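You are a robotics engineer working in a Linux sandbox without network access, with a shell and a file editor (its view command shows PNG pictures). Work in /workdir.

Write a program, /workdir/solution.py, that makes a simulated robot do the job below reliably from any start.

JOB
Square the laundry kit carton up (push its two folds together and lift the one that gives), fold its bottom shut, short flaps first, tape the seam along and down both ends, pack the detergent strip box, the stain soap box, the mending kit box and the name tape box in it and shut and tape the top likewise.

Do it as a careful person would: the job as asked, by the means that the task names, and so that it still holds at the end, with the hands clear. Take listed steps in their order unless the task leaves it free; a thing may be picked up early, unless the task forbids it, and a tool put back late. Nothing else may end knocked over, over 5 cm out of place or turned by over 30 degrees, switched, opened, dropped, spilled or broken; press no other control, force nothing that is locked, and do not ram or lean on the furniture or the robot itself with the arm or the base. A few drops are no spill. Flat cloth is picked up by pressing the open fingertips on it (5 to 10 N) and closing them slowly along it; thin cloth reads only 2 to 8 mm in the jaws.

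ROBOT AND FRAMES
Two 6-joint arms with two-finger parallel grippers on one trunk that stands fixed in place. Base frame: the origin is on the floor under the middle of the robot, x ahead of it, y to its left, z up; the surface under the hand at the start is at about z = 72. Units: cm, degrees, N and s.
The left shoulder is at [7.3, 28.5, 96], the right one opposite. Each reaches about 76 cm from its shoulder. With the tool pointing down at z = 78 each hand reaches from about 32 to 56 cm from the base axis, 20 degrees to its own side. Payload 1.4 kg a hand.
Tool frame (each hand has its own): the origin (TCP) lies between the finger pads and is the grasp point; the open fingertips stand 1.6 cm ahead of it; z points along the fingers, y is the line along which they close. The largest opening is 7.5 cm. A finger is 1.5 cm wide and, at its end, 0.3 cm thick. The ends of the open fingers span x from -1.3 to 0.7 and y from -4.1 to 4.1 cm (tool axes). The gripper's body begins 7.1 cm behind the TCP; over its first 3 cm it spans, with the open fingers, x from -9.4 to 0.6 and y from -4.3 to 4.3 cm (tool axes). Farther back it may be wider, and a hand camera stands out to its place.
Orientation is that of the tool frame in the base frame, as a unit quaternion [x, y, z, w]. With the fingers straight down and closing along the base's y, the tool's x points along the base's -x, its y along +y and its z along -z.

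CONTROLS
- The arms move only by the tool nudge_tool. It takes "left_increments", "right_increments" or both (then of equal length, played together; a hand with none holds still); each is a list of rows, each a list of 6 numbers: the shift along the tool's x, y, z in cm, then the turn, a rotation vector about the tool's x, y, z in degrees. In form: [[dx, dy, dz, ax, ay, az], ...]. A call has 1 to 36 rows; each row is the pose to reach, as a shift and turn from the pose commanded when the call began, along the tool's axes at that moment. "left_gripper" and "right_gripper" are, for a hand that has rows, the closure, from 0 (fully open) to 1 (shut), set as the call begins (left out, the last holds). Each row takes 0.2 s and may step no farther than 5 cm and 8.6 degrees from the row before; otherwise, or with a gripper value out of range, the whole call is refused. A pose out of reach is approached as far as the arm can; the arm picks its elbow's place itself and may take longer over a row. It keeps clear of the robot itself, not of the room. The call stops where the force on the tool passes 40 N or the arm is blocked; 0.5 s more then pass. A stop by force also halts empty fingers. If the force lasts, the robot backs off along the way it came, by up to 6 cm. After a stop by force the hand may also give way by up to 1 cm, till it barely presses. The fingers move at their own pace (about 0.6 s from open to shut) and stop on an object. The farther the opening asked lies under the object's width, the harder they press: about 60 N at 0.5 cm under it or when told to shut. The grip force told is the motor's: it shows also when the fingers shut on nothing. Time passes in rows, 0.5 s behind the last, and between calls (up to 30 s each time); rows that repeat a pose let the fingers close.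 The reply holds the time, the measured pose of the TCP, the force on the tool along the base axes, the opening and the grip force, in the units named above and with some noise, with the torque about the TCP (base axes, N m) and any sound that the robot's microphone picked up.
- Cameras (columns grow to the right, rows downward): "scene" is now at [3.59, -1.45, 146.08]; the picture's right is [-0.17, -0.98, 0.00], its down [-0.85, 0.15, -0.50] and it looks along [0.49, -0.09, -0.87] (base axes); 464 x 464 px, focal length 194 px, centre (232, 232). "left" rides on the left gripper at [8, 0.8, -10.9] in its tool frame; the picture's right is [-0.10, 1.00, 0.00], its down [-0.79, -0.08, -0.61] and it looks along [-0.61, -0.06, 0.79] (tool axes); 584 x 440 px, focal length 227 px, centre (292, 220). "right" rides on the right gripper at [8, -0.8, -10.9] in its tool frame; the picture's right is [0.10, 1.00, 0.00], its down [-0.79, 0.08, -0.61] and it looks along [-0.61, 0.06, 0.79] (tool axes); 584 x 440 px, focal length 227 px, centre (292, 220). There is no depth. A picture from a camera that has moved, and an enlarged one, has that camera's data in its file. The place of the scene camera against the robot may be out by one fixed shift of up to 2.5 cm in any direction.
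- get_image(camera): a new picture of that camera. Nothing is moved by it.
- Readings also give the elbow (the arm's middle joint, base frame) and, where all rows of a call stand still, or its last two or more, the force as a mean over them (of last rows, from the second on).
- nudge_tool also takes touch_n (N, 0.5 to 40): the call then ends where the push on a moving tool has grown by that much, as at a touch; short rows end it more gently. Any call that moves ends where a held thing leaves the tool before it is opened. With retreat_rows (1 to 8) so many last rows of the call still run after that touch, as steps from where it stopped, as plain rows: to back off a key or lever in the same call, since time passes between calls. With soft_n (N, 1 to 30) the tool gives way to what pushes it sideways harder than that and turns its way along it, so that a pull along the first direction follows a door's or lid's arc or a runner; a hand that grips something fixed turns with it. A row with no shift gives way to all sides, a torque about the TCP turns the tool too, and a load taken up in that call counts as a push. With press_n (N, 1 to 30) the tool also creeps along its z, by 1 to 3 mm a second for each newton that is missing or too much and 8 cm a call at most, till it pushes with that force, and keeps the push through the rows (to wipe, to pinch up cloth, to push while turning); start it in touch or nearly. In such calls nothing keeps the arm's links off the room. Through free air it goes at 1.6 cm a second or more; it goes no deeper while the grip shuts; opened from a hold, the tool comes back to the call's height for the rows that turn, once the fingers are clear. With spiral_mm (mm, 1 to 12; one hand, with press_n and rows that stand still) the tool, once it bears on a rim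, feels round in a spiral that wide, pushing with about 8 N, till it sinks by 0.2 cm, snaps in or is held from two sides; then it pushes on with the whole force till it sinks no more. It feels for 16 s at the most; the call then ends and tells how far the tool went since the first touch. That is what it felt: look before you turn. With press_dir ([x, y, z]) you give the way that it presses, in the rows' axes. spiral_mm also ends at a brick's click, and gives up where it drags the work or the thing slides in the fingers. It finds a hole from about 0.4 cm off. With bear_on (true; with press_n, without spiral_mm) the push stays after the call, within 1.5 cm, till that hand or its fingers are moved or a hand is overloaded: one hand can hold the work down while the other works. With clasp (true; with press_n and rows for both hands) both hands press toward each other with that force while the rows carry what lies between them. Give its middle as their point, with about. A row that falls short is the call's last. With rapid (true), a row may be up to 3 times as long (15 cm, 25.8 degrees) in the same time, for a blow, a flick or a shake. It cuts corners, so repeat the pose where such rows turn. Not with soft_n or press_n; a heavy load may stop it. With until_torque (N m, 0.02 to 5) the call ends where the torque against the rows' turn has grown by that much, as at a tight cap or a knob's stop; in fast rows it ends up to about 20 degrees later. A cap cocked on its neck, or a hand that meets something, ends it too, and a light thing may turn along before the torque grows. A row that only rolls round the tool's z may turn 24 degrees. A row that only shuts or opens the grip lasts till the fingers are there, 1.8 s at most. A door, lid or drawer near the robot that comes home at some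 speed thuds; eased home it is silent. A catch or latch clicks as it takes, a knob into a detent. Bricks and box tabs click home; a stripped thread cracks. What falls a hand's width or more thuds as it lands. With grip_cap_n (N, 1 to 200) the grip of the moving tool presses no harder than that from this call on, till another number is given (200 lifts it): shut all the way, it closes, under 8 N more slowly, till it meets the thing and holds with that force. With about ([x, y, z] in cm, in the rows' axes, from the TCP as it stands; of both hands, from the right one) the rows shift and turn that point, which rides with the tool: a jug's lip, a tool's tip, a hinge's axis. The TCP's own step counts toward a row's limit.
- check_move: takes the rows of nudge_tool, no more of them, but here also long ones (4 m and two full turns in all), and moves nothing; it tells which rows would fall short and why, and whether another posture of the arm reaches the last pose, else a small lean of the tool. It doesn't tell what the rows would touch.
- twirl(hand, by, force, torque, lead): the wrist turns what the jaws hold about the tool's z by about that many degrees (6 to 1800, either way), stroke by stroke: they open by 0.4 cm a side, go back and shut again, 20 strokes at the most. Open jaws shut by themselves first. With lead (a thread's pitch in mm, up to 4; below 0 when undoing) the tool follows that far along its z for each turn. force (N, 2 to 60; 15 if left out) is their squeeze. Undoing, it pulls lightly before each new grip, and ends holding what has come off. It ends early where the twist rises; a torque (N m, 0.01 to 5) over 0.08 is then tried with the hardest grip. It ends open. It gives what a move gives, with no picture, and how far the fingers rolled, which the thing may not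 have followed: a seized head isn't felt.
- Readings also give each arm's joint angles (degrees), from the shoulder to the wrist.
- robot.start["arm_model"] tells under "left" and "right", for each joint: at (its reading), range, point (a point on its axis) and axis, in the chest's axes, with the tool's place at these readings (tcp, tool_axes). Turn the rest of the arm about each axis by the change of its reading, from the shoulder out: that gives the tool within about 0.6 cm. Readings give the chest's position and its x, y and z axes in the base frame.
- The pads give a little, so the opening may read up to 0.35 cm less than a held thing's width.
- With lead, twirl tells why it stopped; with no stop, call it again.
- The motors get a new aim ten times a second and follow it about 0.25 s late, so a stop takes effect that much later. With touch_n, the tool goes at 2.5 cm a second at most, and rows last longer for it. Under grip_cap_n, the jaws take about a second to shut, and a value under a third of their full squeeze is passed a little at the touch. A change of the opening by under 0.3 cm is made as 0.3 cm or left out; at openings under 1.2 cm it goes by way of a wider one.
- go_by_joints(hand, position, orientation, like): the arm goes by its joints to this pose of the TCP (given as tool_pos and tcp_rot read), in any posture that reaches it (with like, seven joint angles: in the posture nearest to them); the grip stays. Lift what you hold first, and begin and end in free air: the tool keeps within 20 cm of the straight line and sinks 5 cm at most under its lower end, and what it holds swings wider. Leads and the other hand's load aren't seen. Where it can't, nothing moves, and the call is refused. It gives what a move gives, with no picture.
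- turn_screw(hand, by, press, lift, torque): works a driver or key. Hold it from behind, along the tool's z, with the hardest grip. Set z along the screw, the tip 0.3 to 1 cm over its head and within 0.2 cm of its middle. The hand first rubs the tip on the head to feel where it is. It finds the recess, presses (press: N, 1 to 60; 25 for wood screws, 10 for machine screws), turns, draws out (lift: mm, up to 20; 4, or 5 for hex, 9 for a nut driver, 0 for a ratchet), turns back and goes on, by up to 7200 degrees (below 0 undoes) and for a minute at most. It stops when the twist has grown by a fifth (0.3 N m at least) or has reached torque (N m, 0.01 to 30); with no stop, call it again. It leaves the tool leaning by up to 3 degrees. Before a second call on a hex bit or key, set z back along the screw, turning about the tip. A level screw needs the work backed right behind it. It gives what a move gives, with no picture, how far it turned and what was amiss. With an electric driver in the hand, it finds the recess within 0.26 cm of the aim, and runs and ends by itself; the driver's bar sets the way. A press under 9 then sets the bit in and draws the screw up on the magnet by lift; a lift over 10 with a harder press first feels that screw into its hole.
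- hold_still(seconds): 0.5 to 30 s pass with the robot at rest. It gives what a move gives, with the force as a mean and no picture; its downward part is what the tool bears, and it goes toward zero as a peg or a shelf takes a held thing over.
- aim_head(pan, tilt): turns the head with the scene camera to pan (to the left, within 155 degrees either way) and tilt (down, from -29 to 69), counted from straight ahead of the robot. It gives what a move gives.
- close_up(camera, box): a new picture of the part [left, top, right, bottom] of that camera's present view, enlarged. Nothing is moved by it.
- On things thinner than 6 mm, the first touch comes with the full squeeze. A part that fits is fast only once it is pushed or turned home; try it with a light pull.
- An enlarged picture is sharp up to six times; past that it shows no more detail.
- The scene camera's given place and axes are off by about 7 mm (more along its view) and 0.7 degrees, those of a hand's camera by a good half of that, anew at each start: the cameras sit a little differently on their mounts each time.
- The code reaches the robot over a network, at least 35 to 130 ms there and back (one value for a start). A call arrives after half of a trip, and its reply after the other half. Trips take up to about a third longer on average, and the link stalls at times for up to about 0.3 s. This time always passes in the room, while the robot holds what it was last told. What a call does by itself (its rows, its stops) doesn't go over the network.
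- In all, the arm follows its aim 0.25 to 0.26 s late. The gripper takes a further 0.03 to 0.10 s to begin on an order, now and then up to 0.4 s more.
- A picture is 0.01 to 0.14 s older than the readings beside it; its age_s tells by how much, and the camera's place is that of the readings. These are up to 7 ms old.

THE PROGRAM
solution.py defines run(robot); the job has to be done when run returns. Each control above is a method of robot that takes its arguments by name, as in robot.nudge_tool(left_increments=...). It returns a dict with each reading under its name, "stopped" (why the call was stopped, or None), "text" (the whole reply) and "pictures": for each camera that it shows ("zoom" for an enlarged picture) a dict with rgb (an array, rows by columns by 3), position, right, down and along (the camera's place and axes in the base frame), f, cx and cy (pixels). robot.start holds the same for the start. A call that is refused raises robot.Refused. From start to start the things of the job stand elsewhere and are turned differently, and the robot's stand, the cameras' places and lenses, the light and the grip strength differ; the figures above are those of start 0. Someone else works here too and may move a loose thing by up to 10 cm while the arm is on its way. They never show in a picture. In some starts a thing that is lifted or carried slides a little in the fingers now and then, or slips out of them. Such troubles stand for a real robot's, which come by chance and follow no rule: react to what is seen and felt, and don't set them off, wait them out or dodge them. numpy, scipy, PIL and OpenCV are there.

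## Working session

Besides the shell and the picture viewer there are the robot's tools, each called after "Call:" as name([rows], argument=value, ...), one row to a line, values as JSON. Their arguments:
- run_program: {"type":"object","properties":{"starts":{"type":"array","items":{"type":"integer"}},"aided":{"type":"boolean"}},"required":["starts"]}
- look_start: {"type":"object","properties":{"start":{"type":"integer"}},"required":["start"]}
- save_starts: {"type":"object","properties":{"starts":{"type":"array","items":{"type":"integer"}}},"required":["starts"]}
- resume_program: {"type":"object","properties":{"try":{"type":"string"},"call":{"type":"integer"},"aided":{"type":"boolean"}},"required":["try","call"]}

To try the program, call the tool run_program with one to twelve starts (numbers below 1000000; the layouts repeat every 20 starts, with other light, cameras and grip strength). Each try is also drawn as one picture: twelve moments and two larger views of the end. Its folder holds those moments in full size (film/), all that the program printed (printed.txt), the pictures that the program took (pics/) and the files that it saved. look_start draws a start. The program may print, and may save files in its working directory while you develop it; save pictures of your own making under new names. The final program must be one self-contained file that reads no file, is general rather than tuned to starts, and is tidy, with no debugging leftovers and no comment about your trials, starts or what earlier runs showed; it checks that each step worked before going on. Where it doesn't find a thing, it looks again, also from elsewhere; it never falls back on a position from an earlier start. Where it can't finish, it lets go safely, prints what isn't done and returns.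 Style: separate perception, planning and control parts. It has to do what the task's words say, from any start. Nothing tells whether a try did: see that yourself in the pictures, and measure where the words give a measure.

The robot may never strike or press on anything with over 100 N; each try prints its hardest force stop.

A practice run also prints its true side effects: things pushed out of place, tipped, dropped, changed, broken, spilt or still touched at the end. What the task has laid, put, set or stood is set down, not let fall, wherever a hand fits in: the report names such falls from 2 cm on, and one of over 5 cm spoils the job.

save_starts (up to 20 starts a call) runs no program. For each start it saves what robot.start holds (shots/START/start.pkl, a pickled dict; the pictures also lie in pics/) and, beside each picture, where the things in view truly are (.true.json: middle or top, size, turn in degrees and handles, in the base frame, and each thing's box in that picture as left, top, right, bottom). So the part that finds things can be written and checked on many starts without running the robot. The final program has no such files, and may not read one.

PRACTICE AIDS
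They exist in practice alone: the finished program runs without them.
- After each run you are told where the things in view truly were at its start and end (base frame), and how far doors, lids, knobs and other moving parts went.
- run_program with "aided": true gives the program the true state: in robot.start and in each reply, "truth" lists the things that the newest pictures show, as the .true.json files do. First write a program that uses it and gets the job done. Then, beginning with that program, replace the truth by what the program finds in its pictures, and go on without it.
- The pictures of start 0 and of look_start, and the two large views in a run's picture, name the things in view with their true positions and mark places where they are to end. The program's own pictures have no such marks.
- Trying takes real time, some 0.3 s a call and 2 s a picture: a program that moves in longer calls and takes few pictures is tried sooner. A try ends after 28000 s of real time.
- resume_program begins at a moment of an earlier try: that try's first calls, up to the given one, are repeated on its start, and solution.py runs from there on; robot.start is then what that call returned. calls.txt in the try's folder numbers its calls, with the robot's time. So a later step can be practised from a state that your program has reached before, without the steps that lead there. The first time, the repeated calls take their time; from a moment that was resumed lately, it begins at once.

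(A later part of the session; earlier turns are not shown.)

```bash
cd /workdir; cat lib/e_ctl.py lib/f_cell.py
```

```text
# ======================================================================================
# Control
# ======================================================================================

class Failed(Exception):
    """A step could not be done."""


class Upset(Failed):
    """A step has to be begun afresh: a thing was moved, has slipped or was in the way."""


class Arm:
    """One arm's state. Its poses are the true ones: `offsets` is what its joints stand off their readings."""

    def __init__(self, side, start):
        self.side, self.way = side, 1 if side == 'left' else -1
        self.kin = Kinematics(start['arm_model'][side], np.array(start['chest position']))
        self.offsets, self.busy, self.astray = np.zeros(6), False, False
        self.held, self.hold, self.load = None, None, None  # the thing as it lay, the hand's pose on it, balls that fill it
        self.read(start)
        self.aim = self.pose.copy()
        self.mount = inv(self.pose) @ camera_pose(start['pictures'][side])

    def offset(self, T, sign):
        q = self.kin.solve(T)
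        moved = self.kin.forward(np.nan_to_num(q) + sign * self.offsets)
        return np.where(np.isnan(q).any(-1)[..., None, None], T, moved)

    def calibrate(self, offsets, mount):
        aim, now = self.offset(np.array([self.aim, self.pose]), -1)
        self.kin.range = self.kin.range + offsets[:, None]
        self.offsets, self.q, self.mount = self.offsets + offsets, self.q + offsets, self.mount @ mount
        self.aim, self.pose = self.offset(np.array([aim, now]), 1)

    def read(self, reply):
        s = self.side
        self.pose = self.offset(pose(Rotation.from_quat(reply[s + '_tcp_rot']).as_matrix(), reply[s + '_tool_pos']), 1)
        self.force = np.array(reply[s + '_wrist_force'], float)
        self.width = reply[s + '_width']
        self.q = np.array(reply[s + '_joint angles'])[Kinematics.USED] + self.offsets

    @property
    def tip(self):
        return apply(self.pose, TIP)

    def balls(self):
        return self.kin.balls(self.q, self.width, self.load)


class Rig:
    """The robot, commanded by absolute poses."""

    def __init__(self, robot):
        self.robot = robot
        self.left, self.right = Arm('left', robot.start), Arm('right', robot.start)
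        self.arms = {'left': self.left, 'right': self.right}
        self.reply = robot.start
        self.heard = []

    def other(self, side):
        return self.right if side == 'left' else self.left

    def call(self, name, **arguments):
        reply = getattr(self.robot, name)(**arguments)
        if 'left_tool_pos' in reply:
            self.reply = reply
            for arm in self.arms.values():
                arm.read(reply)
        if reply.get('heard'):
            self.heard.append(str(reply['heard']))
        return reply

    def settle(self, side):
        """After a stop, tell an arm in free air its aim afresh, so that the steps that follow count from a known pose."""
        arm = self.arms[side]
        if arm.astray or (arm.load is None and gap(arm.aim, arm.pose)[0] > 2.2):
            aim = arm.kin.reachable(shifted(arm.pose, 0.5 * Z))
            told = arm.offset(aim, -1)
            try:
                self.call('go_by_joints', hand=side, position=told[:3, 3].tolist(),
                          orientation=Rotation.from_matrix(told[:3, :3]).as_quat().tolist(), like=self.reply[side + '_joint angles'])
                arm.aim, arm.astray = aim, False
            except self.robot.Refused:
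                arm.aim = arm.pose.copy()

    def wait(self, seconds):
        self.call('hold_still', seconds=seconds)

    def move(self, left=None, right=None, speed=15.0, spin=35.0, grip=None, hold=0, **options):
        """Run the hands through their waypoints together; returns why it stopped early, or None."""
        paths = {side: [self.arms[side].aim, *self.arms[side].kin.reachable(np.reshape(way, (-1, 4, 4)))]
                 for side, way in (('left', left), ('right', right)) if way is not None}
        legs = max(len(path) for path in paths.values())
        paths = {side: path + [path[-1]] * (legs - len(path)) for side, path in paths.items()}
        rows = {side: [] for side in paths}
        for i in range(1, legs):
            gaps = [gap(path[i - 1], path[i]) for path in paths.values()]
            n = max(1, math.ceil(max(max(d / min(0.2 * speed, 4.5), a / min(0.2 * spin, 8.0)) for d, a in gaps) - 1e-6))
            for side, path in paths.items():
                rows[side] += [between(path[i - 1], path[i], (k + 1) / n) for k in range(n)]
        rows = {side: way + [way[-1]] * hold for side, way in rows.items()}
        total = len(next(iter(rows.values())))
        size = math.ceil(total / math.ceil(total / 36))
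        for first in range(0, total, size):
            why = self.play({side: way[first:first + size] for side, way in rows.items()}, grip or {}, options)
            if why:
                return why
        return None

    def reach(self, **arguments):
        """A move that has to get through."""
        if self.move(**arguments):
            raise Upset('an arm was held up')

    def play(self, rows, grip, options):
        arguments = dict(options)
        for side, way in rows.items():
            told = self.arms[side].offset(np.array([self.arms[side].aim] + way), -1)
            steps = inv(told[0]) @ told[1:]
            arguments[side + '_increments'] = np.hstack([steps[:, :3, 3], rotvec(steps[:, :3, :3])]).round(3).tolist()
            if side in grip:
                arguments[side + '_gripper'] = float(np.clip(1 - grip[side] / OPEN, 0, 1))
        reply = self.call('nudge_tool', **arguments)
        short = [key for key in reply if 'out of reach' in key]
        if short:
            self.wait(0.6)
        for side, way in rows.items():
            arm = self.arms[side]
            if any(side in key for key in short):
                arm.aim, arm.astray = arm.pose.copy(), True
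            elif reply['stopped']:
                arm.aim, arm.astray = self.aim_after_stop(arm, [arm.aim] + way, reply['stopped']), True
            else:
                arm.aim = way[-1]
        for arm in self.arms.values():
            gone = f'({arm.side} hand): the held thing left' in str(reply['stopped'])
            if arm.load is not None and (gone or arm.width < 1.0):
                arm.load = None
                raise Upset(f'the {arm.held.name} has slipped out of the fingers')
        return reply['stopped'] or (str(reply[short[0]]) if short else None)

    @staticmethod
    def aim_after_stop(arm, rows, why):
        """After a touch the command lies on the rows, as far along as the tool got; else it lies at the tool."""
        if "on the row's line" not in why:
            return arm.pose.copy()
        last = min(int(re.search(r'row (\d+)', why).group(1)), len(rows) - 1)
        near = [between(rows[i], rows[i + 1], s) for i in range(max(0, last - 4), last) for s in np.linspace(0, 1, 21)]
        return min(near, key=lambda T: np.hypot(*np.multiply(gap(T, arm.pose), (1, 0.1))))

    def servo(self, left=None, right=None, tries=3, within=0.3, limit=22.0, sideways=False, **options):
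        """Bring the soft arms to poses by adding their present lag to the command; True when they got there."""
        goals = {side: T for side, T in (('left', left), ('right', right)) if T is not None}
        for _ in range(tries):
            aims = {}
            for side, T in goals.items():
                arm = self.arms[side]
                lag = arm.aim[:3, 3] - arm.pose[:3, 3]
                if sideways:
                    lag[2] = np.clip(lag[2], -0.8, 1.2)
                aims[side] = pose(arm.aim[:3, :3] @ arm.pose[:3, :3].T @ T[:3, :3], T[:3, 3] + lag)
            if self.move(**aims, **options):
                return False
            misses = [self.arms[side].tip - apply(T, TIP) for side, T in goals.items()]
            if max(np.linalg.norm(miss[:2] if sideways else miss) for miss in misses) < within:
                return True
            if max(np.linalg.norm(self.arms[side].force) for side in goals) > limit:
                break
        return False

    def march(self, left=None, right=None, limit=16.0):
        """Push through waypoints one by one, making up for the arms' lag; False if that took too much force."""
        ways = {side: way for side, way in (('left', left), ('right', right)) if way is not None}
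        for goals in zip(*ways.values()):
            self.servo(**dict(zip(ways, goals)), tries=2, within=0.6, limit=limit, sideways=True, speed=4)
            if self.reply['stopped'] or max(np.linalg.norm(self.arms[side].force) for side in ways) > limit:
                return False
        return True

    def follow(self, side, postures, goal, **options):
        """Move one arm along straight lines of its joints to a pose."""
        kin, way = self.arms[side].kin, []
        for a, b in zip(postures, postures[1:]):
            way += list(kin.forward(np.linspace(a, b, int(np.abs(b - a).max() / 5.5) + 2)[1:]))
        return self.move(**{side: way[:-1] + [goal]}, **{'speed': 22, 'spin': 42, **options})


# ======================================================================================
# The work cell: where things are, looking at them and moving among them
# ======================================================================================

class Cell(Rig):
    """The robot together with what it knows of its surroundings."""

    def __init__(self, robot):
        super().__init__(robot)
        self.board, self.carton, self.gun, self.packets = None, None, None, {}
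        self.margin, self.upsets = 4.0, 0
        self.scene_error = np.zeros(6)
        self.lenses = {'scene': View(robot.start['pictures']['scene'])}
        for side, arm in self.arms.items():
            far_off = shifted(arm.pose, 200 * Z)
            own = limbs(arm.balls() + [0, 0, 200, 0])[:3]
            self.lenses[side] = View(robot.start['pictures'][side], own, far_off @ arm.mount)

    # ---- planning

    def loose(self, but=()):
        return [thing for thing in (self.carton, self.gun, *self.packets.values())
                if thing is not None and not any(thing is skipped for skipped in but)]

    def obstacles(self, but=()):
        return fences(self.board.foot, self.margin) + [
            Cluster(placed(thing.foot, Gun.BALLS)) if isinstance(thing, Gun) else Block(*thing.bounds())
            for thing in self.loose(but)]

    def ranked(self, side, options, way, opening=0.0, but=(), touch=(), avoid=(), load=None):
        arm, chance = self.arms[side], np.random.default_rng(self.upsets)
        options = [(cost + 0.5 * self.upsets * chance.uniform(), choice) for cost, choice in options]
        return choose(arm.kin, options, way, opening, self.obstacles(but) + list(avoid), touch, arm.load if load is None else load)

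    def plan(self, side, options, way, least=-0.5, **limits):
        """The option for which the poses `way(*option)` leave one arm the most room."""
        _, left, choice, _ = self.ranked(side, options, way, **limits)[0]
        if left < least:
            raise Failed(f'the {side} arm has no room for its next move')
        return choice

    def rank_both(self, left, right, opening=0.0, **limits):
        """The room left and the best options for two arms at once; each is given as (options, way)."""
        ranked = [self.ranked(side, *task, opening=opening, **limits) for side, task in (('left', left), ('right', right))]
        return choose_pair([self.left.kin, self.right.kin], ranked, opening)

    def plan_both(self, left, right, least=-0.5, **limits):
        left, *choices = self.rank_both(left, right, **limits)
        if left < least:
            raise Failed('the arms have no room for their next move')
        return choices

    # ---- moving

    def go(self, side, goal, opening=None, but=(), **options):
        """Take one hand to a pose through free air."""
        arm = self.arms[side]
        opening = opening if arm.load is None else None
        width = arm.width if opening is None else max(opening, arm.width)
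        for _ in range(4):
            self.settle(side)
            start, end = arm.kin.solve(arm.aim), arm.kin.solve(goal)
            if arm.kin.margin(end) < -3:
                raise Failed(f'the {side} hand cannot reach where it is needed')
            avoid = self.obstacles(but) + [Block(self.board.foot, [60, 60, 0.01]), Cluster(self.other(side).balls())]
            postures, left = route(arm.kin, arm.q if np.isnan(start).any() else start, end, width, avoid, arm.load)
            needed = arm.kin.balls(np.linspace(arm.q, end, 5), width, arm.load)
            if (left < 0.5 or avoid[-1].distance(needed[-1]) < 1) and self.make_way(self.other(side).side, needed):
                continue
            why = self.follow(side, postures, goal, grip=None if opening is None else {side: opening}, **options)
            if not why:
                return
            if 'other' not in why or not self.make_way(self.other(side).side, needed, 10):
                self.move(**{side: shifted(arm.pose, 3 * Z)}, speed=8)
        raise Failed(f'the {side} arm is blocked')

    def go_both(self, left, right, opening=None, **options):
        """Take both hands to their poses, together if the straight ways are free."""
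        goals = {'left': left, 'right': right}
        for side in goals:
            self.settle(side)
        ways = {side: np.linspace(arm.kin.solve(arm.aim), arm.kin.solve(goals[side]), 24) for side, arm in self.arms.items()}
        balls = {side: arm.kin.balls(ways[side], OPEN, arm.load) for side, arm in self.arms.items()}
        rooms = [room(arm.kin, ways[side], OPEN, self.obstacles(), load=arm.load) for side, arm in self.arms.items()]
        if all(r.min() > min(2.5, r[0] - 0.3, r[-1] - 0.3) for r in rooms + [apart(balls['left'], balls['right']) - 1]):
            n = max(2, int(max(np.abs(way[-1] - way[0]).max() for way in ways.values()) / 5.5) + 2)
            rows = {side: list(arm.kin.forward(np.linspace(ways[side][0], ways[side][-1], n)[1:-1])) + [goals[side]]
                    for side, arm in self.arms.items()}
            grip = {side: opening for side, arm in self.arms.items() if opening is not None and arm.load is None}
            if not self.move(**rows, **{'speed': 22, 'spin': 42, 'grip': grip, **options}):
                return
        first = max(self.arms, key=lambda side: apart(balls[side][-1], self.other(side).balls()))
        for side in (first, self.other(first).side):
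            self.go(side, goals[side], opening, **options)

    def make_way(self, side, balls, wanted=5.0):
        """Move an idle arm off the space that the other one needs; True if it moved."""
        arm, needed = self.arms[side], Cluster(np.reshape(balls, (-1, 4)))
        if arm.busy or needed.distance(arm.balls()) > wanted - 1:
            return False
        self.settle(side)
        chance = np.random.default_rng(2)
        q = chance.uniform([-60, -45, 50, 10, 55, -60], [60, 30, 135, 78, 125, 60], (1500, 6))
        q[:, 0] += arm.kin.STRAIGHT[0] + 20 * arm.way * -arm.kin.signs[0]
        avoid = self.obstacles() + [Cluster(self.other(side).balls())]
        free = room(arm.kin, q, arm.width, avoid, load=arm.load)
        q, free = q[free > 2], free[free > 2]
        if not len(q):
            return False
        merit = np.minimum(needed.distance(arm.kin.balls(q, arm.width, arm.load)), wanted + 2) + np.minimum(free, 4)
        best = q[np.argmax(merit - 0.02 * np.abs(q - arm.q).sum(1))]
        return not self.follow(side, route(arm.kin, arm.q, best, arm.width, avoid, arm.load)[0], arm.kin.forward(best))

    # ---- looking

    def view_of(self, camera, picture):
        robot = []
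        for side, arm in self.arms.items():
            balls = arm.balls()
            robot += limbs(balls)[:3 if side == camera else None] + ([] if arm.load is None else [balls[-len(arm.load):]])
        if camera == 'scene':
            view = View(picture, robot, corrected(camera_pose(picture), self.scene_error))
        else:
            view = View(picture, robot, self.arms[camera].pose @ self.arms[camera].mount)
            view.posture = self.arms[camera].q
        view.camera = camera
        return view

    def view(self, camera):
        return self.view_of(camera, self.call('get_image', camera=camera)['pictures'][camera])

    def overview(self, points, spare=6.0):
        """The part of the scene camera's picture round some points, enlarged; None if they lie outside it."""
        lens = self.lenses['scene']
        pixels = lens.project(points, corrected(lens.T, self.scene_error))
        low, high = pixels.min(0), pixels.max(0)
        half = min(max((high - low).max() / 2 + spare * lens.scale(points.mean(0)), 45), lens.size.min() / 2)
        middle = np.clip((low + high) / 2, half, lens.size - half)
        if np.abs(middle - (low + high) / 2).max() > half:
            return None
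        box = [int(n) for n in (*(middle - half), *(middle + half))]
        return self.view_of('scene', self.call('close_up', camera='scene', box=box)['pictures']['zoom'])

    def glance(self, shape, spare=6.0):
        """Views of a shape from where the cameras are now."""
        views, (T, half) = [self.overview(shape.corners(), spare)], shape.bounds()
        points = apply(T, np.vstack([CORNERS, 0.5 * CORNERS]) * half)
        for side, arm in self.arms.items():
            lens = self.lenses[side]
            if lens.look_up(lens.clear, lens.project(points, arm.pose @ arm.mount)).mean() > 0.25:
                views.append(self.view(side))
        return [view for view in views if view is not None]

    def vantage(self, side, points, unlike=(), avoid=(), **where):
        """A pose from which a hand sees the points, near its present one and unlike the given postures."""
        arm = self.arms[side]
        q, merit = vantages(arm.kin, arm.mount, self.lenses[side], points, self.obstacles() + list(avoid), **where)
        if not len(q):
            return None
        merit -= 0.004 * np.abs(q - arm.q).sum(1)
        for taken in unlike:
            merit -= 4 * np.exp(-np.sum(((q - taken) / [22, 30, 30, 30, 22, 45]) ** 2, 1))
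        return arm.kin.forward(q[np.argmax(merit)])

    def look_from(self, side, points, **where):
        other = self.other(side)
        T = self.vantage(side, points, avoid=[Cluster(other.balls() + [0, 0, 0, 1])], **where)
        if T is None:
            self.make_way(other.side, np.column_stack([points + 15 * Z, np.full(len(points), 10)]))
            T = self.vantage(side, points, avoid=[Cluster(other.balls())], **where)
        if T is not None:
            self.go(side, T, OPEN, hold=2)
        return self.view(side)

    def back_off(self, shape, elsewhere=False):
        """Take both hands to where they see a shape and do not hide it from the scene camera."""
        T, half = shape.bounds()
        points, eye = apply(T, CORNERS * (half + [2, 2, 0])), self.lenses['scene'].T[:3, 3]
        sight = Cluster(np.array([[*(T[:3, 3] * (1 - s) + eye * s), 9 * (1 - s)] for s in np.linspace(0.15, 0.8, 8)]))
        goals, avoid = {}, [sight]
        for side in ('right', 'left'):
            arm = self.arms[side]
            goal = self.vantage(side, points, [arm.q] * elsewhere, avoid, near=30, far=52, steep=45)
            goals[side] = arm.aim if goal is None else goal
            avoid.append(Cluster(arm.kin.balls(arm.kin.solve(goals[side]), OPEN) + [0, 0, 0, 1]))
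        self.go_both(**goals, opening=OPEN, hold=2)

    def watch(self, shape, elsewhere=False):
        self.back_off(shape, elsewhere)
        return self.glance(shape, 10)

    def confirm(self, thing):
        """Look once more just before touching a thing, in case someone has moved it."""
        views, others = self.glance(thing, 12), self.loose([thing])
        here = quality(thing, views, 0.7, others)
        if here < 0.75:
            found = search(search(thing, views, 11, 25, thing.SPACING * 1.3, others=others)[0], views, 1.5, 6, 0.5, others=others)[0]
            there = quality(found, views, 0.7, others)
            print('  confirm', thing.name, round(here, 2), round(there, 2), np.round(gap(found.foot, thing.foot), 1), len(views))
            if gap(found.foot, thing.foot)[0] > 2 and there > max(here + 0.12, 0.5):
                thing.values.update(found.values)
                raise Upset(f'the {thing.name} has been moved')

    def patch(self, x, y, half_x, half_y, height=0.0):
        """Points over a part of the board."""
        return apply(self.board.foot, [[x + i * half_x, y + j * half_y, height] for i in (-1, 0, 1) for j in (-1, 0, 1)])

    def find_carton(self, expected, span=5.0, turn=12.0, **doubts):
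        """Look at the carton, from more places if need be, and fit it; returns the views."""
        self.carton, views = expected, []
        for attempt in range(3):
            views += self.watch(expected, elsewhere=attempt > 0)
            found, rating = fitted(expected, views, span + 5 * attempt, turn + 15 * attempt, self.loose([expected]), **doubts)
            if rating > 0.5:
                self.carton = found
                return views
        raise Failed('the carton is not seen as it should be')

    def find_stance(self, stances, **doubts):
        """Find the carton in one of several stances, the first of which is expected."""
        self.carton, views = stances[0], []
        for attempt in range(3):
            views += self.watch(stances[0], elsewhere=attempt > 0)
            fits = []
            for stance in stances:
                fits.append(fitted(stance, views, 9 + 4 * attempt, 20 + 20 * attempt, self.loose([stances[0]]), **doubts))
                if fits[0][1] > 0.7:
                    break
            found, rating = max(fits, key=lambda fit: fit[1])
            if rating > 0.5:
                self.carton = found
                return
        raise Failed('the carton is not seen as it should be')

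    # ---- the first survey

    def survey(self):
        """Find the board and the things on it, and calibrate the arms and cameras on them."""
        views = [self.view_of(camera, picture) for camera, picture in self.robot.start['pictures'].items()]
        carton = search(Carton(36, -12, 70, 'lying', spread=2), views, (22, 16), 50, 3, 2.5)[0]
        carton = search(carton, views, 4, 8, 1.5, 2)[0]
        board = search(Board(carton['x'], carton['y'], carton['yaw'] - 90), views, (8, 0), 24, 2, 2, [carton])[0]
        self.board, self.carton = board, Carton(carton['x'], carton['y'], carton['yaw'], 'stilts')
        self.gun = Gun(*apply(board.foot, [3, -33, 0])[:2], board['yaw'])
        views = []
        for side, places in (('right', ((0, 0, 14, 20), (0, 0, 12, 18), (0, 6, 14, 18), (0, -8, 14, 16), (0, -26, 15, 18))),
                             ('left', ((0, 0, 14, 20), (0, 0, 12, 18), (0, -3, 14, 18), (0, 12, 14, 16), (2, 30, 16, 16)))):
            for place in places:
                if side == 'right' and not views:
                    self.make_way('left', np.column_stack([self.patch(-6, -6, 8, 10, 25), np.full(9, 8)]))
                taken = [view.posture for view in views if view.camera == side]
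                views.append(self.look_from(side, self.patch(*place), unlike=taken, near=28, far=48))
        self.board, self.carton = self.calibrate(board, carton, views)
        self.margin = 0.0
        self.back_off(self.carton)
        self.calibrate_scene()
        self.gun = None
        views.append(self.view('scene'))
        self.gun = self.find(Gun(*apply(self.board.foot, [3, -30, 0])[:2], self.board['yaw']), 'right', (12, 14), 45, views)
        for name in Packet.KINDS:
            guess = Packet(*apply(self.board.foot, [3, 30, 0])[:2], self.board['yaw'], name)
            self.packets[name] = self.find(guess, 'left', (22, 18), 90, views[-3:])

    def find(self, guess, side, span, turn, views):
        """Find a thing in some views or, failing that, in fresh ones of one hand."""
        others = [thing for thing in self.loose() if thing.COLOURS != guess.COLOURS]
        found, best = guess, 0.0
        for attempt in range(4):
            fit, rating = fitted(guess, views, span, turn, others)
            if rating > best:
                found, best = fit, rating
            if best > 0.5 or (attempt and best > 0.35):
                return found
            wide = guess.foot @ pose(p=[0, 0, 1]), np.append(np.broadcast_to(span, 2) * 0.7, 1)
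            points = apply(wide[0], CORNERS * wide[1]) if attempt % 2 or best < 0.2 else found.corners()
            taken = [view.posture for view in views if view.camera == side]
            views = views[-2:] + [self.look_from(side, points, unlike=taken, near=24, far=44)]
        raise Failed(f'the {guess.name} is not found')

    def calibrate(self, board, carton, views):
        """Fit the joints' offsets, the cameras' mounts, the board and the carton to many views at once."""
        place = dict(x=5, y=5, yaw=8)
        spreads = np.tile([1.2, 1.5, 1.5, 3, 2, 2, 0.25, 0.25, 0.25, 0.3, 0.3, 0.3], 2)
        for _ in range(2):
            carton = search(carton, views, 12, 20, 2, 2)[0]
        board = search(board, views, (6, 8), 10, 1.5, 2, [carton])[0]
        for slack, reaches in ((4, (24, 20, 16, 12, 9, 6, 4)), (1, (12, 8, 6, 4, 3)), (1, (5, 3, 2, 2))):
            if slack == 1:
                aside = apply(inv(board.foot), carton.foot[:3, 3])[1]
                centred = dict(zip('xy', apply(board.foot, [0, aside, 0])))
                board = search(board.changed(**centred), views, (0, 5), 0, 0.5, 0.5, [carton])[0]
            for view in views:
                points, axes, _ = self.arms[view.camera].kin.chain(view.posture)
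                view.coupling = np.zeros((6, 24))
                own = view.coupling[:, :12] if view.camera == 'left' else view.coupling[:, 12:]
                own[:3, :6], own[3:, :6] = np.radians(np.cross(axes, view.T[:3, 3] - points)).T, axes.T
                own[:3, 6:9] = own[3:, 9:] = view.T[:3, :3]
                view.doubt = np.array([0.1, 0.1, 0.1, 0.25, 0.25, 0.25]) * slack
            (board, carton), common, _ = refine([board, carton], [place, place], views, reaches, common=spreads)
            for arm, own in zip((self.left, self.right), common.reshape(2, 12)):
                arm.calibrate(own[:6], pose(spun(own[9:]), own[6:9]))
                for view in views:
                    if view.camera == arm.side:
                        view.posture = view.posture + own[:6]
                        view.T = arm.kin.forward(view.posture) @ arm.mount
            spreads = spreads * 0.4
        for view in views:
            view.doubt = View.DOUBT
        return board, carton

    def calibrate_scene(self):
        """Find how far the scene camera is off, from where it sees the board and the flat carton."""
        view = self.overview(self.carton.corners(), 25)
        seen = search(search(self.carton, [view], 6, 4, 1.2, 1.5)[0], [view], 1.2, 2, 0.4, 0.8)[0]
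        guess = np.append(self.carton.foot[:3, 3] - seen.foot[:3, 3], [0, 0, 0])
        view.doubt = np.array([1.5, 1.5, 1.5, 0.7, 0.7, 0.7])
        self.scene_error = refine([self.board, self.carton], [{}, {}], [view], (10, 8, 6, 4, 3, 2), errors=guess)[2][0]
```

```bash
cd /workdir; cat lib/b_shapes.py lib/d_room.py; ls runs/104_start21 runs/104_start21/pics | head -30; sed -n 470,500p runs/104_start21/calls.txt | cut -c1-100 | head -5
```

```text
# ======================================================================================
# The things of the job, as models made of boxes
# ======================================================================================

BOARD_Z = 72.9
HALF = np.array([11.36, 7.86])    # half the carton's outer length and width
PLY, WALL, FLAP = 0.18, 5.05, 7.7  # half the card's thickness, half a wall's height, a flap's length
CORNERS = np.array(list(itertools.product((-1, 1), repeat=3)))


class Shape:
    """A thing with named parameters, the first three of which are its place and turn on the board."""
    COLOURS = ()
    SPACING = 1.2

    def __init__(self, x, y, yaw, **others):
        self.values = dict(x=x, y=y, yaw=yaw, **others)

    def __getitem__(self, name):
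        return self.values[name]

    def changed(self, **values):
        twin = object.__new__(type(self))
        twin.__dict__.update(self.__dict__, values={**self.values, **values})
        return twin

    @property
    def foot(self):
        return level(self['x'], self['y'], self['yaw'], BOARD_Z)

    def parts(self):
        """The poses and half sizes of its boxes."""
        raise NotImplementedError

    def corners(self):
        T, half = self.parts()
        return ((CORNERS * half[:, None]) @ np.swapaxes(T[:, :3, :3], 1, 2) + T[:, None, :3, 3]).reshape(-1, 3)

    def rings(self):
        """Round outlines: (part, height over the part's middle, radius)."""
        return []

    def bounds(self):
        """The pose and half sizes of an upright box round it."""
        corners = apply(inv(self.foot), self.corners())
        low, high = corners.min(0), corners.max(0)
        return self.foot @ pose(p=(low + high) / 2), (high - low) / 2


class Board(Shape):
    """The black face of the work board; x points away from the robot."""
    COLOURS = ('dark',)
    SPACING = 2.5

    def parts(self):
        return (self.foot @ pose(p=[0, 0, -0.01]))[None], np.array([[16.5, 43.5, 0.01]])


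class Carton(Shape):
    """The carton. Its own x runs along the seams and its z along the tube, from the lower flaps to the upper ones.

    `stance` is 'lying' (on a long wall), 'stilts' (on its open lower flaps) or 'upright' (on the shut ones).
    `spread` is the angle between its walls; a flap's angle is 0 when open and 90 when shut."""
    name, COLOURS = 'carton', ('card',)
    UPPER, LOWER = ('short+', 'long+', 'short-', 'long-'), ('foot short+', 'foot long+', 'foot short-', 'foot long-')

    def __init__(self, x, y, yaw, stance, **angles):
        super().__init__(x, y, yaw, **{'spread': 90.0, **dict.fromkeys(self.UPPER + self.LOWER, 0.0), **angles})
        self.stance = stance

    @property
    def frame(self):
        if self.stance == 'lying':
            return self.foot @ pose(rot(X, 90), [0, 0, 7.5 * sin(self['spread']) + 2 * PLY])
        return shifted(self.foot, Z * (WALL + (FLAP if self.stance == 'stilts' else PLY)))

    @property
    def rim(self):
        """The height of the upper long flaps' hinges over the board."""
        return self.frame[2, 3] + WALL - BOARD_Z

    def parts(self):
        c, s = cos(self['spread']), sin(self['spread'])
        middle = np.array([[11, 0, 0], [-7.5 * c, 7.5 * s, 0], [-11, 0, 0], [7.5 * c, -7.5 * s, 0]])
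        out = np.array([[s, c, 0], [0, 1, 0], [-s, -c, 0], [0, -1, 0]])
        along, middle, up = np.cross(out, Z), middle + PLY * out, np.tile(Z, (4, 1))
        T = np.tile(np.eye(4), (3, 4, 1, 1))
        T[0, :, :3] = np.stack([along, out, up, middle], -1)
        for i, (names, end) in enumerate(((self.UPPER, 1), (self.LOWER, -1)), 1):
            angle = np.radians([self[name] for name in names])[:, None]
            way = end * up * np.cos(angle) - out * np.sin(angle)
            hinge = middle + end * up * np.array([[WALL - 0.4], [WALL]] * 2)
            T[i, :, :3] = np.stack([along, np.cross(way, along), way, hinge + way * FLAP / 2], -1)
        half = [[7.6, PLY, WALL], [11.1, PLY, WALL]] * 2 + [[7.2, PLY, FLAP / 2], [10.7, PLY, FLAP / 2]] * 4
        return self.frame @ T.reshape(-1, 4, 4), np.array(half)


class Packet(Shape):
    """One of the small boxes; x runs along it, and `up` tells which of its length, width and height points up."""
    SPACING = 0.6
    KINDS = {'detergent strip box': ((12.0, 5.5, 2.8), 'teal'), 'stain soap box': ((8.5, 5.2, 3.0), 'yellow'),
             'mending kit box': ((8.0, 5.0, 2.2), 'red'), 'name tape box': ((9.0, 3.4, 2.4), 'blue')}

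    def __init__(self, x, y, yaw, name, up=2):
        super().__init__(x, y, yaw)
        size, colour = self.KINDS[name]
        self.name, self.up, self.half, self.COLOURS = name, up, np.append(np.delete(size, up), size[up]) / 2, (colour,)

    def parts(self):
        return shifted(self.foot, Z * self.half[2])[None], self.half[None]


class Gun(Shape):
    """The tape gun on its side. The origin is under the roll's middle and x points from the handle to the roller."""
    name, COLOURS = 'tape gun', ('red', 'amber')
    SPACING = 0.8
    MIDDLE = 2.9
    ROLLER = np.array([10.7, -6.0, MIDDLE])
    HANDLE = np.array([-12.35, -2.6, MIDDLE])
    BALLS = np.array([[-17.5, -2.6, 2.9, 1.7], [-14, -2.6, 2.9, 1.7], [-10.5, -2.6, 2.9, 1.7], [-6, -3.5, 1, 2.2],
                      [10.7, -6, 1.5, 1.6], [10.7, -6, 4.3, 1.6], [5, -4, 1.2, 2.5], [5, -4, 4.3, 2.0], [9.5, -3, 2.9, 2]] +
                     [[3 * cos(a), 3 * sin(a), 2.9, 3.4] for a in range(0, 360, 60)])

    def parts(self):
        T = np.array([self.foot @ pose(p=self.HANDLE), self.foot @ pose(p=[0, 0, self.MIDDLE])])
        return T, np.array([[6.4, 1.15, 1.3], [3.9, 3.9, 2.4]])

    def rings(self):
        return [(1, 2.45, 5.45), (1, 2.5, 3.8)]


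# ======================================================================================
# Planning: free space and routes
# ======================================================================================

class Block:
    """An obstacle: a box with a pose and half sizes."""

    def __init__(self, T, half):
        self.T, self.back, self.half = T, inv(T), np.asarray(half, float)

    def distance(self, balls):
        d = np.abs(apply(self.back, balls[..., :3])) - self.half
        outside = np.sqrt((np.maximum(d, 0) ** 2).sum(-1))
        return (outside + np.minimum(d.max(-1), 0) - balls[..., 3]).min(-1)


class Cluster:
    """An obstacle made of balls."""

    def __init__(self, balls):
        self.balls = balls

    def distance(self, balls):
        p, q = balls[..., :3], self.balls[:, :3]
        d = np.sqrt(np.maximum((p * p).sum(-1)[..., None] + (q * q).sum(-1) - 2 * p @ q.T, 0))
        return ((d - self.balls[:, 3]).min(-1) - balls[..., 3]).min(-1)


def apart(a, b):
    """The least distance between two sets of balls, posture by posture."""
    d = np.linalg.norm(a[..., :, None, :3] - b[..., None, :, :3], axis=-1)
    return (d - a[..., :, None, 3] - b[..., None, :, 3]).min((-1, -2))


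PLATFORM = Block(pose(p=[3.25, 0, 86.9]), [12.5, 42.0, 3.0])
MAST = Block(pose(p=[0, 0, 120]), [4, 4, 31])


def fences(board, margin=0.0):
    """The arms stay over the board: clear of the walls off its ends and of what stands behind it."""
    slope = pose(rot(Y, 17), [19.5, 0, 0]) @ pose(p=[20, 0, 10])
    return [Block(board @ pose(p=[0, 106, 30]), [150, 50 + margin, 100]), Block(board @ pose(p=[0, -106, 30]), [150, 50 + margin, 100]),
            Block(board @ slope, [20, 34, 18])]


def room(kin, q, opening=0.0, avoid=(), touch=(), load=None):
    """For postures, the least of: cm to any obstacle, and fifths of the degrees to a joint limit.

    The fingers' ends and the load may meet the board and what is named in `touch`."""
    balls = kin.balls(q, opening, load)
    bulk = balls[..., FINGER_ENDS:balls.shape[-2] - (0 if load is None else len(load)), :]
    least = np.minimum(kin.margin(q) / 5, (bulk[..., 2] - bulk[..., 3]).min(-1) - BOARD_Z + 1)
    least = np.minimum(least, Cluster(np.array([[*kin.base, z, 6.0] for z in (92, 96)])).distance(balls[..., :HAND_BALLS + 4, :]))
    for obstacle in (PLATFORM, MAST, *avoid):
        least = np.minimum(least, obstacle.distance(balls))
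    for obstacle in touch:
        least = np.minimum(least, obstacle.distance(bulk) + 1)
    return least


def route(kin, start, goal, opening, avoid, load=None, wanted=3.0):
    """Postures through which an arm gets from start to goal in straight lines of its joints, and the room left."""
    ends = room(kin, np.array([start, goal]), opening, avoid, load=load)
    reach = np.array([0.7, 0.6, 0.5, 0.35, 0.35, 0.2])

    def rate(ways, steps):
        s = np.linspace(0, 1, steps + 1)[1:, None]
        q = np.concatenate([ways[:, i, None] * (1 - s) + ways[:, i + 1, None] * s for i in range(ways.shape[1] - 1)], 1)
        away = [np.linalg.norm((q - end) * reach, axis=-1) for end in (start, goal)]
        needed = np.minimum(wanted, np.minimum(*(e - 0.3 + 0.25 * np.maximum(d - 3, 0) for e, d in zip(ends, away))))
        lack = (needed - room(kin, q, opening, avoid, load=load)).max(1)
        return lack, np.linalg.norm(np.diff(ways, axis=1) * reach, axis=-1).sum(1)

    best = straight = np.linspace(start, goal, 4)
    (lack,), (length,) = rate(best[None], 10)
    if lack <= 0:
        return best[::3], wanted
    chance = np.random.default_rng(0)
    for spread in (0.5, 1.0, 1.0, 1.6, 0, 0):
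        ways = np.tile(best, (60, 1, 1))
        if lack > 0 and spread:
            shake = (chance.normal(size=(60, 1, 6)) + chance.normal(size=(60, 2, 6)) * 0.6) * [14, 16, 16, 20, 14, 22]
            ways[:, 1:3] = np.clip(best[1:3] + shake * spread, kin.range[:, 0] + 16, kin.range[:, 1] - 16)
        else:
            ways += (straight - best) * chance.uniform(size=ways.shape) ** 3
        lacks, lengths = rate(ways, 10)
        costs = np.maximum(lacks, 0) * 60 + lengths
        i = np.argmin(costs)
        if costs[i] < max(lack, 0) * 60 + length:
            best, lack, length = ways[i], lacks[i], lengths[i]
    return best, wanted - max(lack, 0)


def variants(*axes):
    """All combinations of some lists of values, each with a cost that grows with how late its values are listed."""
    return [(0.2 * sum(i for i, _ in combination), tuple(value for _, value in combination))
            for combination in itertools.product(*map(enumerate, axes))]


def choose(kin, options, poses_of, opening=0.0, avoid=(), touch=(), load=None, enough=4.0):
    """Options (cost, choice) with their merit and postures, best first; merit is the room left less the cost."""
    q = kin.solve(np.array([poses_of(*choice) for _, choice in options]))
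    merit = np.full(len(options), -99.0)
    able = kin.margin(q).min(1) > -10
    if able.any():
        merit[able] = np.minimum(room(kin, q[able], opening, avoid, touch, load).min(1), enough)
    order = np.argsort(np.array([cost for cost, _ in options]) - merit)
    return [(merit[i] - options[i][0], merit[i], options[i][1], q[i]) for i in order]


def choose_pair(kins, ranked, opening=0.0, keep=14):
    """Of both hands' ranked options, the two that leave the most room, also to each other."""
    heads = [[(merit, left, choice, kin.balls(q, opening)) for merit, left, choice, q in options[:keep]]
             for kin, options in zip(kins, ranked)]
    pairs = []
    for a, b in itertools.product(*heads):
        free = apart(a[3], b[3]).min() - 0.5
        pairs.append((min(a[0], b[0], free) + 0.2 * (a[0] + b[0]), min(a[1], b[1], free), a[2], b[2]))
    return max(pairs, key=lambda pair: pair[0])[1:]


def vantages(kin, mount, lens, points, avoid, near=22.0, far=42.0, steep=60.0):
    """Postures from which a hand's camera sees some points, and how good each is; `lens` is a view of that camera."""
    chance, n = np.random.default_rng(1), 9000
    azimuth, roll = chance.uniform(0, 2 * np.pi, (2, n, 1))
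    rise, distance = np.radians(chance.uniform(30, 89, (n, 1))), chance.uniform(near, far, (n, 1))
    ray = np.hstack([np.cos(azimuth) * np.cos(rise), np.sin(azimuth) * np.cos(rise), -np.sin(rise)])
    side = unit(np.cross(ray, Z))
    side = side * np.cos(roll) + np.cross(ray, side) * np.sin(roll)
    T = np.tile(np.eye(4), (n, 1, 1))
    T[:, :3, :3] = np.stack([np.cross(side, ray), side, ray], -1) @ Rotation.from_rotvec(Y * chance.uniform(0.2, 0.45, (n, 1))).as_matrix()
    T[:, :3, 3] = points.mean(0) - ray * distance - T[:, :3, :3] @ mount[:3, 3]
    q = kin.solve(T)
    able = np.flatnonzero(kin.margin(q) > 10)
    able = able[room(kin, q[able], OPEN, avoid) > 2] if len(able) else able
    seen = np.array([np.mean(lens.look_up(lens.clear, lens.project(points, eye)) *
                             ~hidden(eye[:3, 3], points, PLATFORM.T[None], PLATFORM.half[None] + 1)) for eye in T[able] @ mount])
    merit = 10 * seen - 0.05 * np.abs(np.degrees(rise[able, 0]) - steep) - 0.04 * distance[able, 0]
    return q[able], merit + (np.minimum(room(kin, q[able], OPEN, avoid), 4.5) if len(able) else 0)
runs/104_start21:
calls.txt
film
film.png
log.txt
pics
printed.txt
solution.py
state.pkl
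v139r.pkl
v139r.png
v141l.pkl
v141l.png
v142r.pkl
v142r.png
v154r.pkl
v154r.png
v155s.pkl
v155s.png
v157s.pkl
v157s.png
v158l.pkl
v158l.png
v159r.pkl
v159r.png
v172s.pkl
v172s.png
v173l.pkl
v173l.png
v174r.pkl
470 957.4 s nudge_tool
471 957.4 s get_image
472 957.5 s close_up
473 960.8 s nudge_tool
474 966.1 s nudge_tool
```

```bash
cd /workdir; for d in runs/10[1-4]_*; do echo $d $(wc -l < $d/calls.txt) $(ls -t --time-style=+%H:%M:%S -l $d/*.pkl 2>/dev/null | awk '{print $6}' | sed -n '1p;$p'); done; cat sh.py; ls runs/104_start21/*.png | sed 's/.*\///' | tr '\n' ' ' | cut -c 900-1900
```

```text
runs/101_start21 107
runs/102_start21 57 13:37:47 13:36:19
runs/103_start21 400 14:00:22 13:38:38
runs/103_start33 179 13:45:19 13:38:38
runs/104_start21 805 14:34:18 14:10:29
import sys,cv2,numpy as np,glob
d=sys.argv[1]; d=glob.glob(f'/workdir/runs/{d}*')[0]; cols=int(sys.argv[2]); w=int(sys.argv[3])
ims=[]
for n in sys.argv[4:]:
    for f in sorted(glob.glob(f'{d}/v{n}*.png')):
        im=cv2.imread(f); im=cv2.resize(im,(w,int(w*im.shape[0]/im.shape[1])),interpolation=cv2.INTER_AREA); cv2.putText(im,f[-8:-4],(3,14),0,.5,(0,255,0),1); ims.append(im)
h=max(i.shape[0] for i in ims); M=np.zeros((h*((len(ims)+cols-1)//cols),w*cols,3),np.uint8)
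for j,i in enumerate(ims): M[h*(j//cols):h*(j//cols)+i.shape[0],w*(j%cols):w*(j%cols)+i.shape[1]]=i
cv2.imwrite('/workdir/v/m.png',M)
v404s.png v406s.png v407l.png v408r.png v414s.png v415l.png v416r.png v423l.png v425l.png v426s.png v428l.png v429s.png v431s.png v432l.png v438s.png v439l.png v440r.png v447l.png v449l.png v450s.png v452s.png v453l.png v454r.png v460s.png v461l.png v462r.png v469l.png v471l.png v472s.png v476s.png v477r.png v489s.png v490l.png v491r.png v493l.png v494s.png v501s.png v502r.png v513l.png v514s.png v516l.png v517s.png v519l.png v520s.png v524s.png v525l.png v532s.png v533l.png v539l.png v542s.png v543l.png v544r.png v549s.png v550l.png v551r.png v553s.png v554l.png v555r.png v564s.png v565l.png v566r.png v569s.png v570l.png v571r.png v591s.png v592l.png v593r.png v606s.png v607l.png v608r.png v610s.png v611l.png v612r.png v620s.png v621l.png v644s.png v645l.png v646r.png v651s.png v652l.png v653r.png v655s.png v656l.png v657r.png v665s.png v666l.png v667r.png v670s.png v671l.png v685s.png v686l.png v687r.png v689s.png v690l.png v691r.png v699s.png v700l.png v701r.png v704s.png v705l.png v
```

```bash
cd /workdir; cat lib/a_geo.py | sed -n 95,247p
```

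```text
# ======================================================================================
# The robot's shape and kinematics
# ======================================================================================

TIP = np.array([-0.3, 0, 1.6])
OPEN = 7.5
FINGER = np.array([[-0.3, 0.2, 1.1, 0.5], [-0.5, 0.5, -1.2, 1.0], [-2.6, 0.7, -2.8, 1.0], [-0.6, 0.9, -4.2, 1.3],
                   [-5.0, 1.0, -5.3, 1.3], [-8.3, 1.2, -7.2, 1.4], [-0.6, 1.2, -6.8, 1.4]])
PALM = np.array([[-1.8, 2.2, -8.8, 2.3], [-1.8, -2.2, -8.8, 2.3], [-7.0, 2.2, -8.8, 2.3], [-7.0, -2.2, -8.8, 2.3],
                 [-4.4, 0, -12.5, 3.2], [-4.4, 0, -17.0, 3.6], [1.5, 0, -12.6, 1.0], [5.0, 0, -12.4, 1.0],
                 [8.7, 0, -12.0, 1.7]])
SHUT = np.vstack([np.linspace([x0, y0 * side, 1.6], [x1, y1 * side, -7.1], 18)
                  for side in (1, -1) for x0, x1, y0, y1 in ((0.7, 0.6, 0.3, 2.0), (-1.0, -9.4, 0.3, 2.8))])
FINGER_ENDS = 8
HAND_BALLS = 2 * len(FINGER) + len(PALM)


def hand_balls(opening):
    """Balls (x, y, z, radius) that fill the hand, the fingers' ends first."""
    finger = FINGER + [0, opening / 2, 0, 0]
    return np.vstack([np.stack([finger, finger * [1, -1, 1, 1]], 1).reshape(-1, 4), PALM])


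def limbs(balls):
    """An arm's balls in convex groups; the first three are what its own camera sees of it."""
    return [balls[0:14:2], balls[1:14:2], balls[14:20], balls[20:23], balls[[19, 23, 24, 25]], balls[25:30], balls[29:32]]


def placed(T, balls):
    centres = balls[:, :3] @ np.swapaxes(T[..., :3, :3], -1, -2) + T[..., None, :3, 3]
    return np.concatenate([centres, np.broadcast_to(balls[:, 3:], centres.shape[:-1] + (1,))], -1)


def tool_down(yaw=0.0, lean=0.0, tilt=0.0):
    """Tool axes pointing down, the fingers leant forward and tilted to the left, then turned by yaw."""
    return rot(Z, yaw) @ rot(X, tilt) @ rot(Y, 180 - lean)


def leant(yaw, lean, toward):
    """Tool axes pointing down and turned by yaw, the fingers then leant toward a heading."""
    return rot(rot(Z, toward) @ Y, -lean) @ tool_down(yaw)


def bulge(R, toward, height):
    """How far the shut fingers stand out beyond their tip, toward a wall that rises `height` above the tip."""
    points = (SHUT - TIP) @ R.T
    return float((points[points[:, 2] <= max(height, 1.0)] @ toward).max())


def tip_at(R, p, tip=TIP):
    return pose(R, np.asarray(p, float) - R @ tip)


class Kinematics:
    """One arm in the base frame: yaw, three pitches, wrist yaw and roll. Takes arrays of postures and poses."""
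    USED = [0, 1, 3, 4, 5, 6]
    STRAIGHT = np.array([0.0, 0.0, 90.0, 0.0, 90.0, 0.0])
    STRETCHED = 37.5  # the elbow's least angle
    STIFFNESS = np.array([3.5, 4.5, 4.5, 0.28, 0.27, 0.13])  # N m per degree

    def __init__(self, model, chest):
        self.range = np.array(model['range'], float)[self.USED]
        self.range[2, 0] = self.STRETCHED
        self.anchor(np.array(model['at'])[self.USED], np.array(model['point'])[self.USED] + chest,
                    unit([model['axis'][i] for i in self.USED]),
                    pose(squared(np.array(model['tool_axes']).T), np.array(model['tcp']) + chest))
        self.anchor(self.STRAIGHT, *self.chain(self.STRAIGHT))
        p, a = self.points, self.axes
        self.base, self.shoulder = p[0, :2], np.array([p[1, 0] - p[0, 0], p[1, 2]])
        self.upper, self.fore = (np.linalg.norm((p[i + 1] - p[i])[::2]) for i in (1, 2))
        self.fore_rise = math.atan2(p[3, 2] - p[2, 2], p[3, 0] - p[2, 0])
        self.wrist = p[4, 0] - p[3, 0]
        self.wrist_in_tool = apply(inv(self.home), [p[4, 0], p[3, 1], p[3, 2]])
        self.signs = np.sign([a[0, 2], a[4, 2], a[5, 0]])
        shoulder, elbow, wrist = (np.array([p[i, 0], p[0, 1], p[i, 2]]) for i in (1, 2, 3))
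        root = np.array([elbow[0], elbow[1], wrist[2]])
        self.links = [(3, np.array([[*(wrist + self.wrist * X + 5.5 * Z), 3.6], [*(wrist + 2 * X + 2 * Z), 3.8]])),
                      (2, np.array([[*(wrist + (root - wrist) * s), r]
                                    for s, r in ((0, 4.0), (0.25, 4.6), (0.5, 5.4), (0.75, 6.0), (1, 6.8))])),
                      (1, np.array([[*elbow, 7.2], [*((elbow + shoulder) / 2), 5.5]]))]

    def anchor(self, at, points, axes, home):
        self.at, self.points, self.axes, self.home = at, points, axes, home
        self.skew = np.array([np.cross(np.eye(3), axis) for axis in axes])

    def motions(self, q):
        """How each link has moved from the anchor posture."""
        a = np.radians(np.asarray(q, float) - self.at)[..., None, None]
        R = np.eye(3) + np.sin(a) * self.skew + (1 - np.cos(a)) * (self.skew @ self.skew)
        M = np.zeros(R.shape[:-2] + (4, 4))
        M[..., :3, :3], M[..., :3, 3], M[..., 3, 3] = R, self.points - (R @ self.points[..., None])[..., 0], 1
        for i in range(1, 6):
            M[..., i, :, :] = M[..., i - 1, :, :] @ M[..., i, :, :]
        return M

    def chain(self, q):
        """A point on each joint's axis, the axes and the tool's pose in one posture."""
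        M = self.motions(q)
        points = (M[:, :3, :3] @ self.points[..., None])[..., 0] + M[:, :3, 3]
        return points, (M[:, :3, :3] @ self.axes[..., None])[..., 0], M[5] @ self.home

    def forward(self, q):
        return self.motions(q)[..., 5, :, :] @ self.home

    def solve(self, T, farthest=np.inf):
        """Joint angles (elbow up, limits ignored); not a number where a pose is out of reach."""
        T = np.asarray(T, float)
        w = T[..., :3, :3] @ self.wrist_in_tool + T[..., :3, 3]
        dx, dy = w[..., 0] - self.base[0], w[..., 1] - self.base[1]
        yaw = np.arctan2(dy, dx)
        c, s = np.cos(yaw), np.sin(yaw)
        (xa, xb, xc), (za, zb, zc) = ((c * T[..., 0, i] + s * T[..., 1, i], c * T[..., 1, i] - s * T[..., 0, i],
                                       T[..., 2, i]) for i in (0, 2))
        pitch, side = np.arctan2(-zc, za), np.arcsin(np.clip(zb, -1, 1))
        cp, sp = np.cos(pitch), np.sin(pitch)
        roll = np.arctan2(xb * np.cos(side) - (xa * cp - xc * sp) * np.sin(side), -(xa * sp + xc * cp))
        r, h = np.hypot(dx, dy) - self.wrist * cp - self.shoulder[0], w[..., 2] + self.wrist * sp - self.shoulder[1]
        d = np.minimum(np.hypot(r, h), farthest)
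        r, h = r * d / np.hypot(r, h), h * d / np.hypot(r, h)
        with np.errstate(invalid='ignore'):
            lift = np.arctan2(h, r) + np.arccos((self.upper ** 2 + d * d - self.fore ** 2) / (2 * self.upper * d))
            lift = (lift + np.pi / 2) % (2 * np.pi) - np.pi / 2
            shoulder = np.pi / 2 - lift
            elbow = self.fore_rise - np.arctan2(h - self.upper * np.sin(lift), r - self.upper * np.cos(lift)) - shoulder
            bend = (pitch - shoulder - elbow + np.pi) % (2 * np.pi) - np.pi
        a, b, c = self.signs
        return self.STRAIGHT + np.degrees(np.stack([a * yaw, shoulder, elbow, bend, b * side, c * roll], -1))

    def margin(self, q):
        """Degrees left to the nearest joint limit."""
        return np.nan_to_num(np.minimum(q - self.range[:, 0], self.range[:, 1] - q).min(-1), nan=-180.0)

    def reachable(self, T):
        """Poses, each replaced by one near it if it lies beyond the arm's limits."""
        points = self.chain([0, 0, self.range[2, 0] + 1, 0, 90, 0])[0]
        q = np.clip(self.solve(T, np.linalg.norm((points[3] - points[1])[::2])), self.range[:, 0] + 1, self.range[:, 1] - 1)
        return np.where(((self.margin(self.solve(T)) > 1) | np.isnan(q).any(-1))[..., None, None], T, self.forward(np.nan_to_num(q)))

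    def balls(self, q, opening=0.0, load=None):
        """Balls that fill the hand, the arm and what it holds."""
        M = self.motions(np.nan_to_num(q))
        tool = M[..., 5, :, :] @ self.home
        parts = [placed(tool, hand_balls(opening))] + [placed(M[..., i, :, :], balls) for i, balls in self.links]
        return np.concatenate(parts + ([] if load is None else [placed(tool, load)]), -2)

    def straining(self, T, force, point=TIP):
        """The pose to command so that the soft arm stands at T and pushes with a force at a point of the tool."""
        q = self.solve(T)
        if np.isnan(q).any():
            return T
        points, axes, tool = self.chain(q)
        torques = np.cross(axes, apply(T, point) - points) @ np.asarray(force, float) / 100
        return self.forward(q + torques / self.STIFFNESS) @ inv(tool) @ T
```

```bash
cd /workdir; python3 sh.py 104_start21 4 380 472 476 477 489 494 501 502 514
```

```text
(no output)
```

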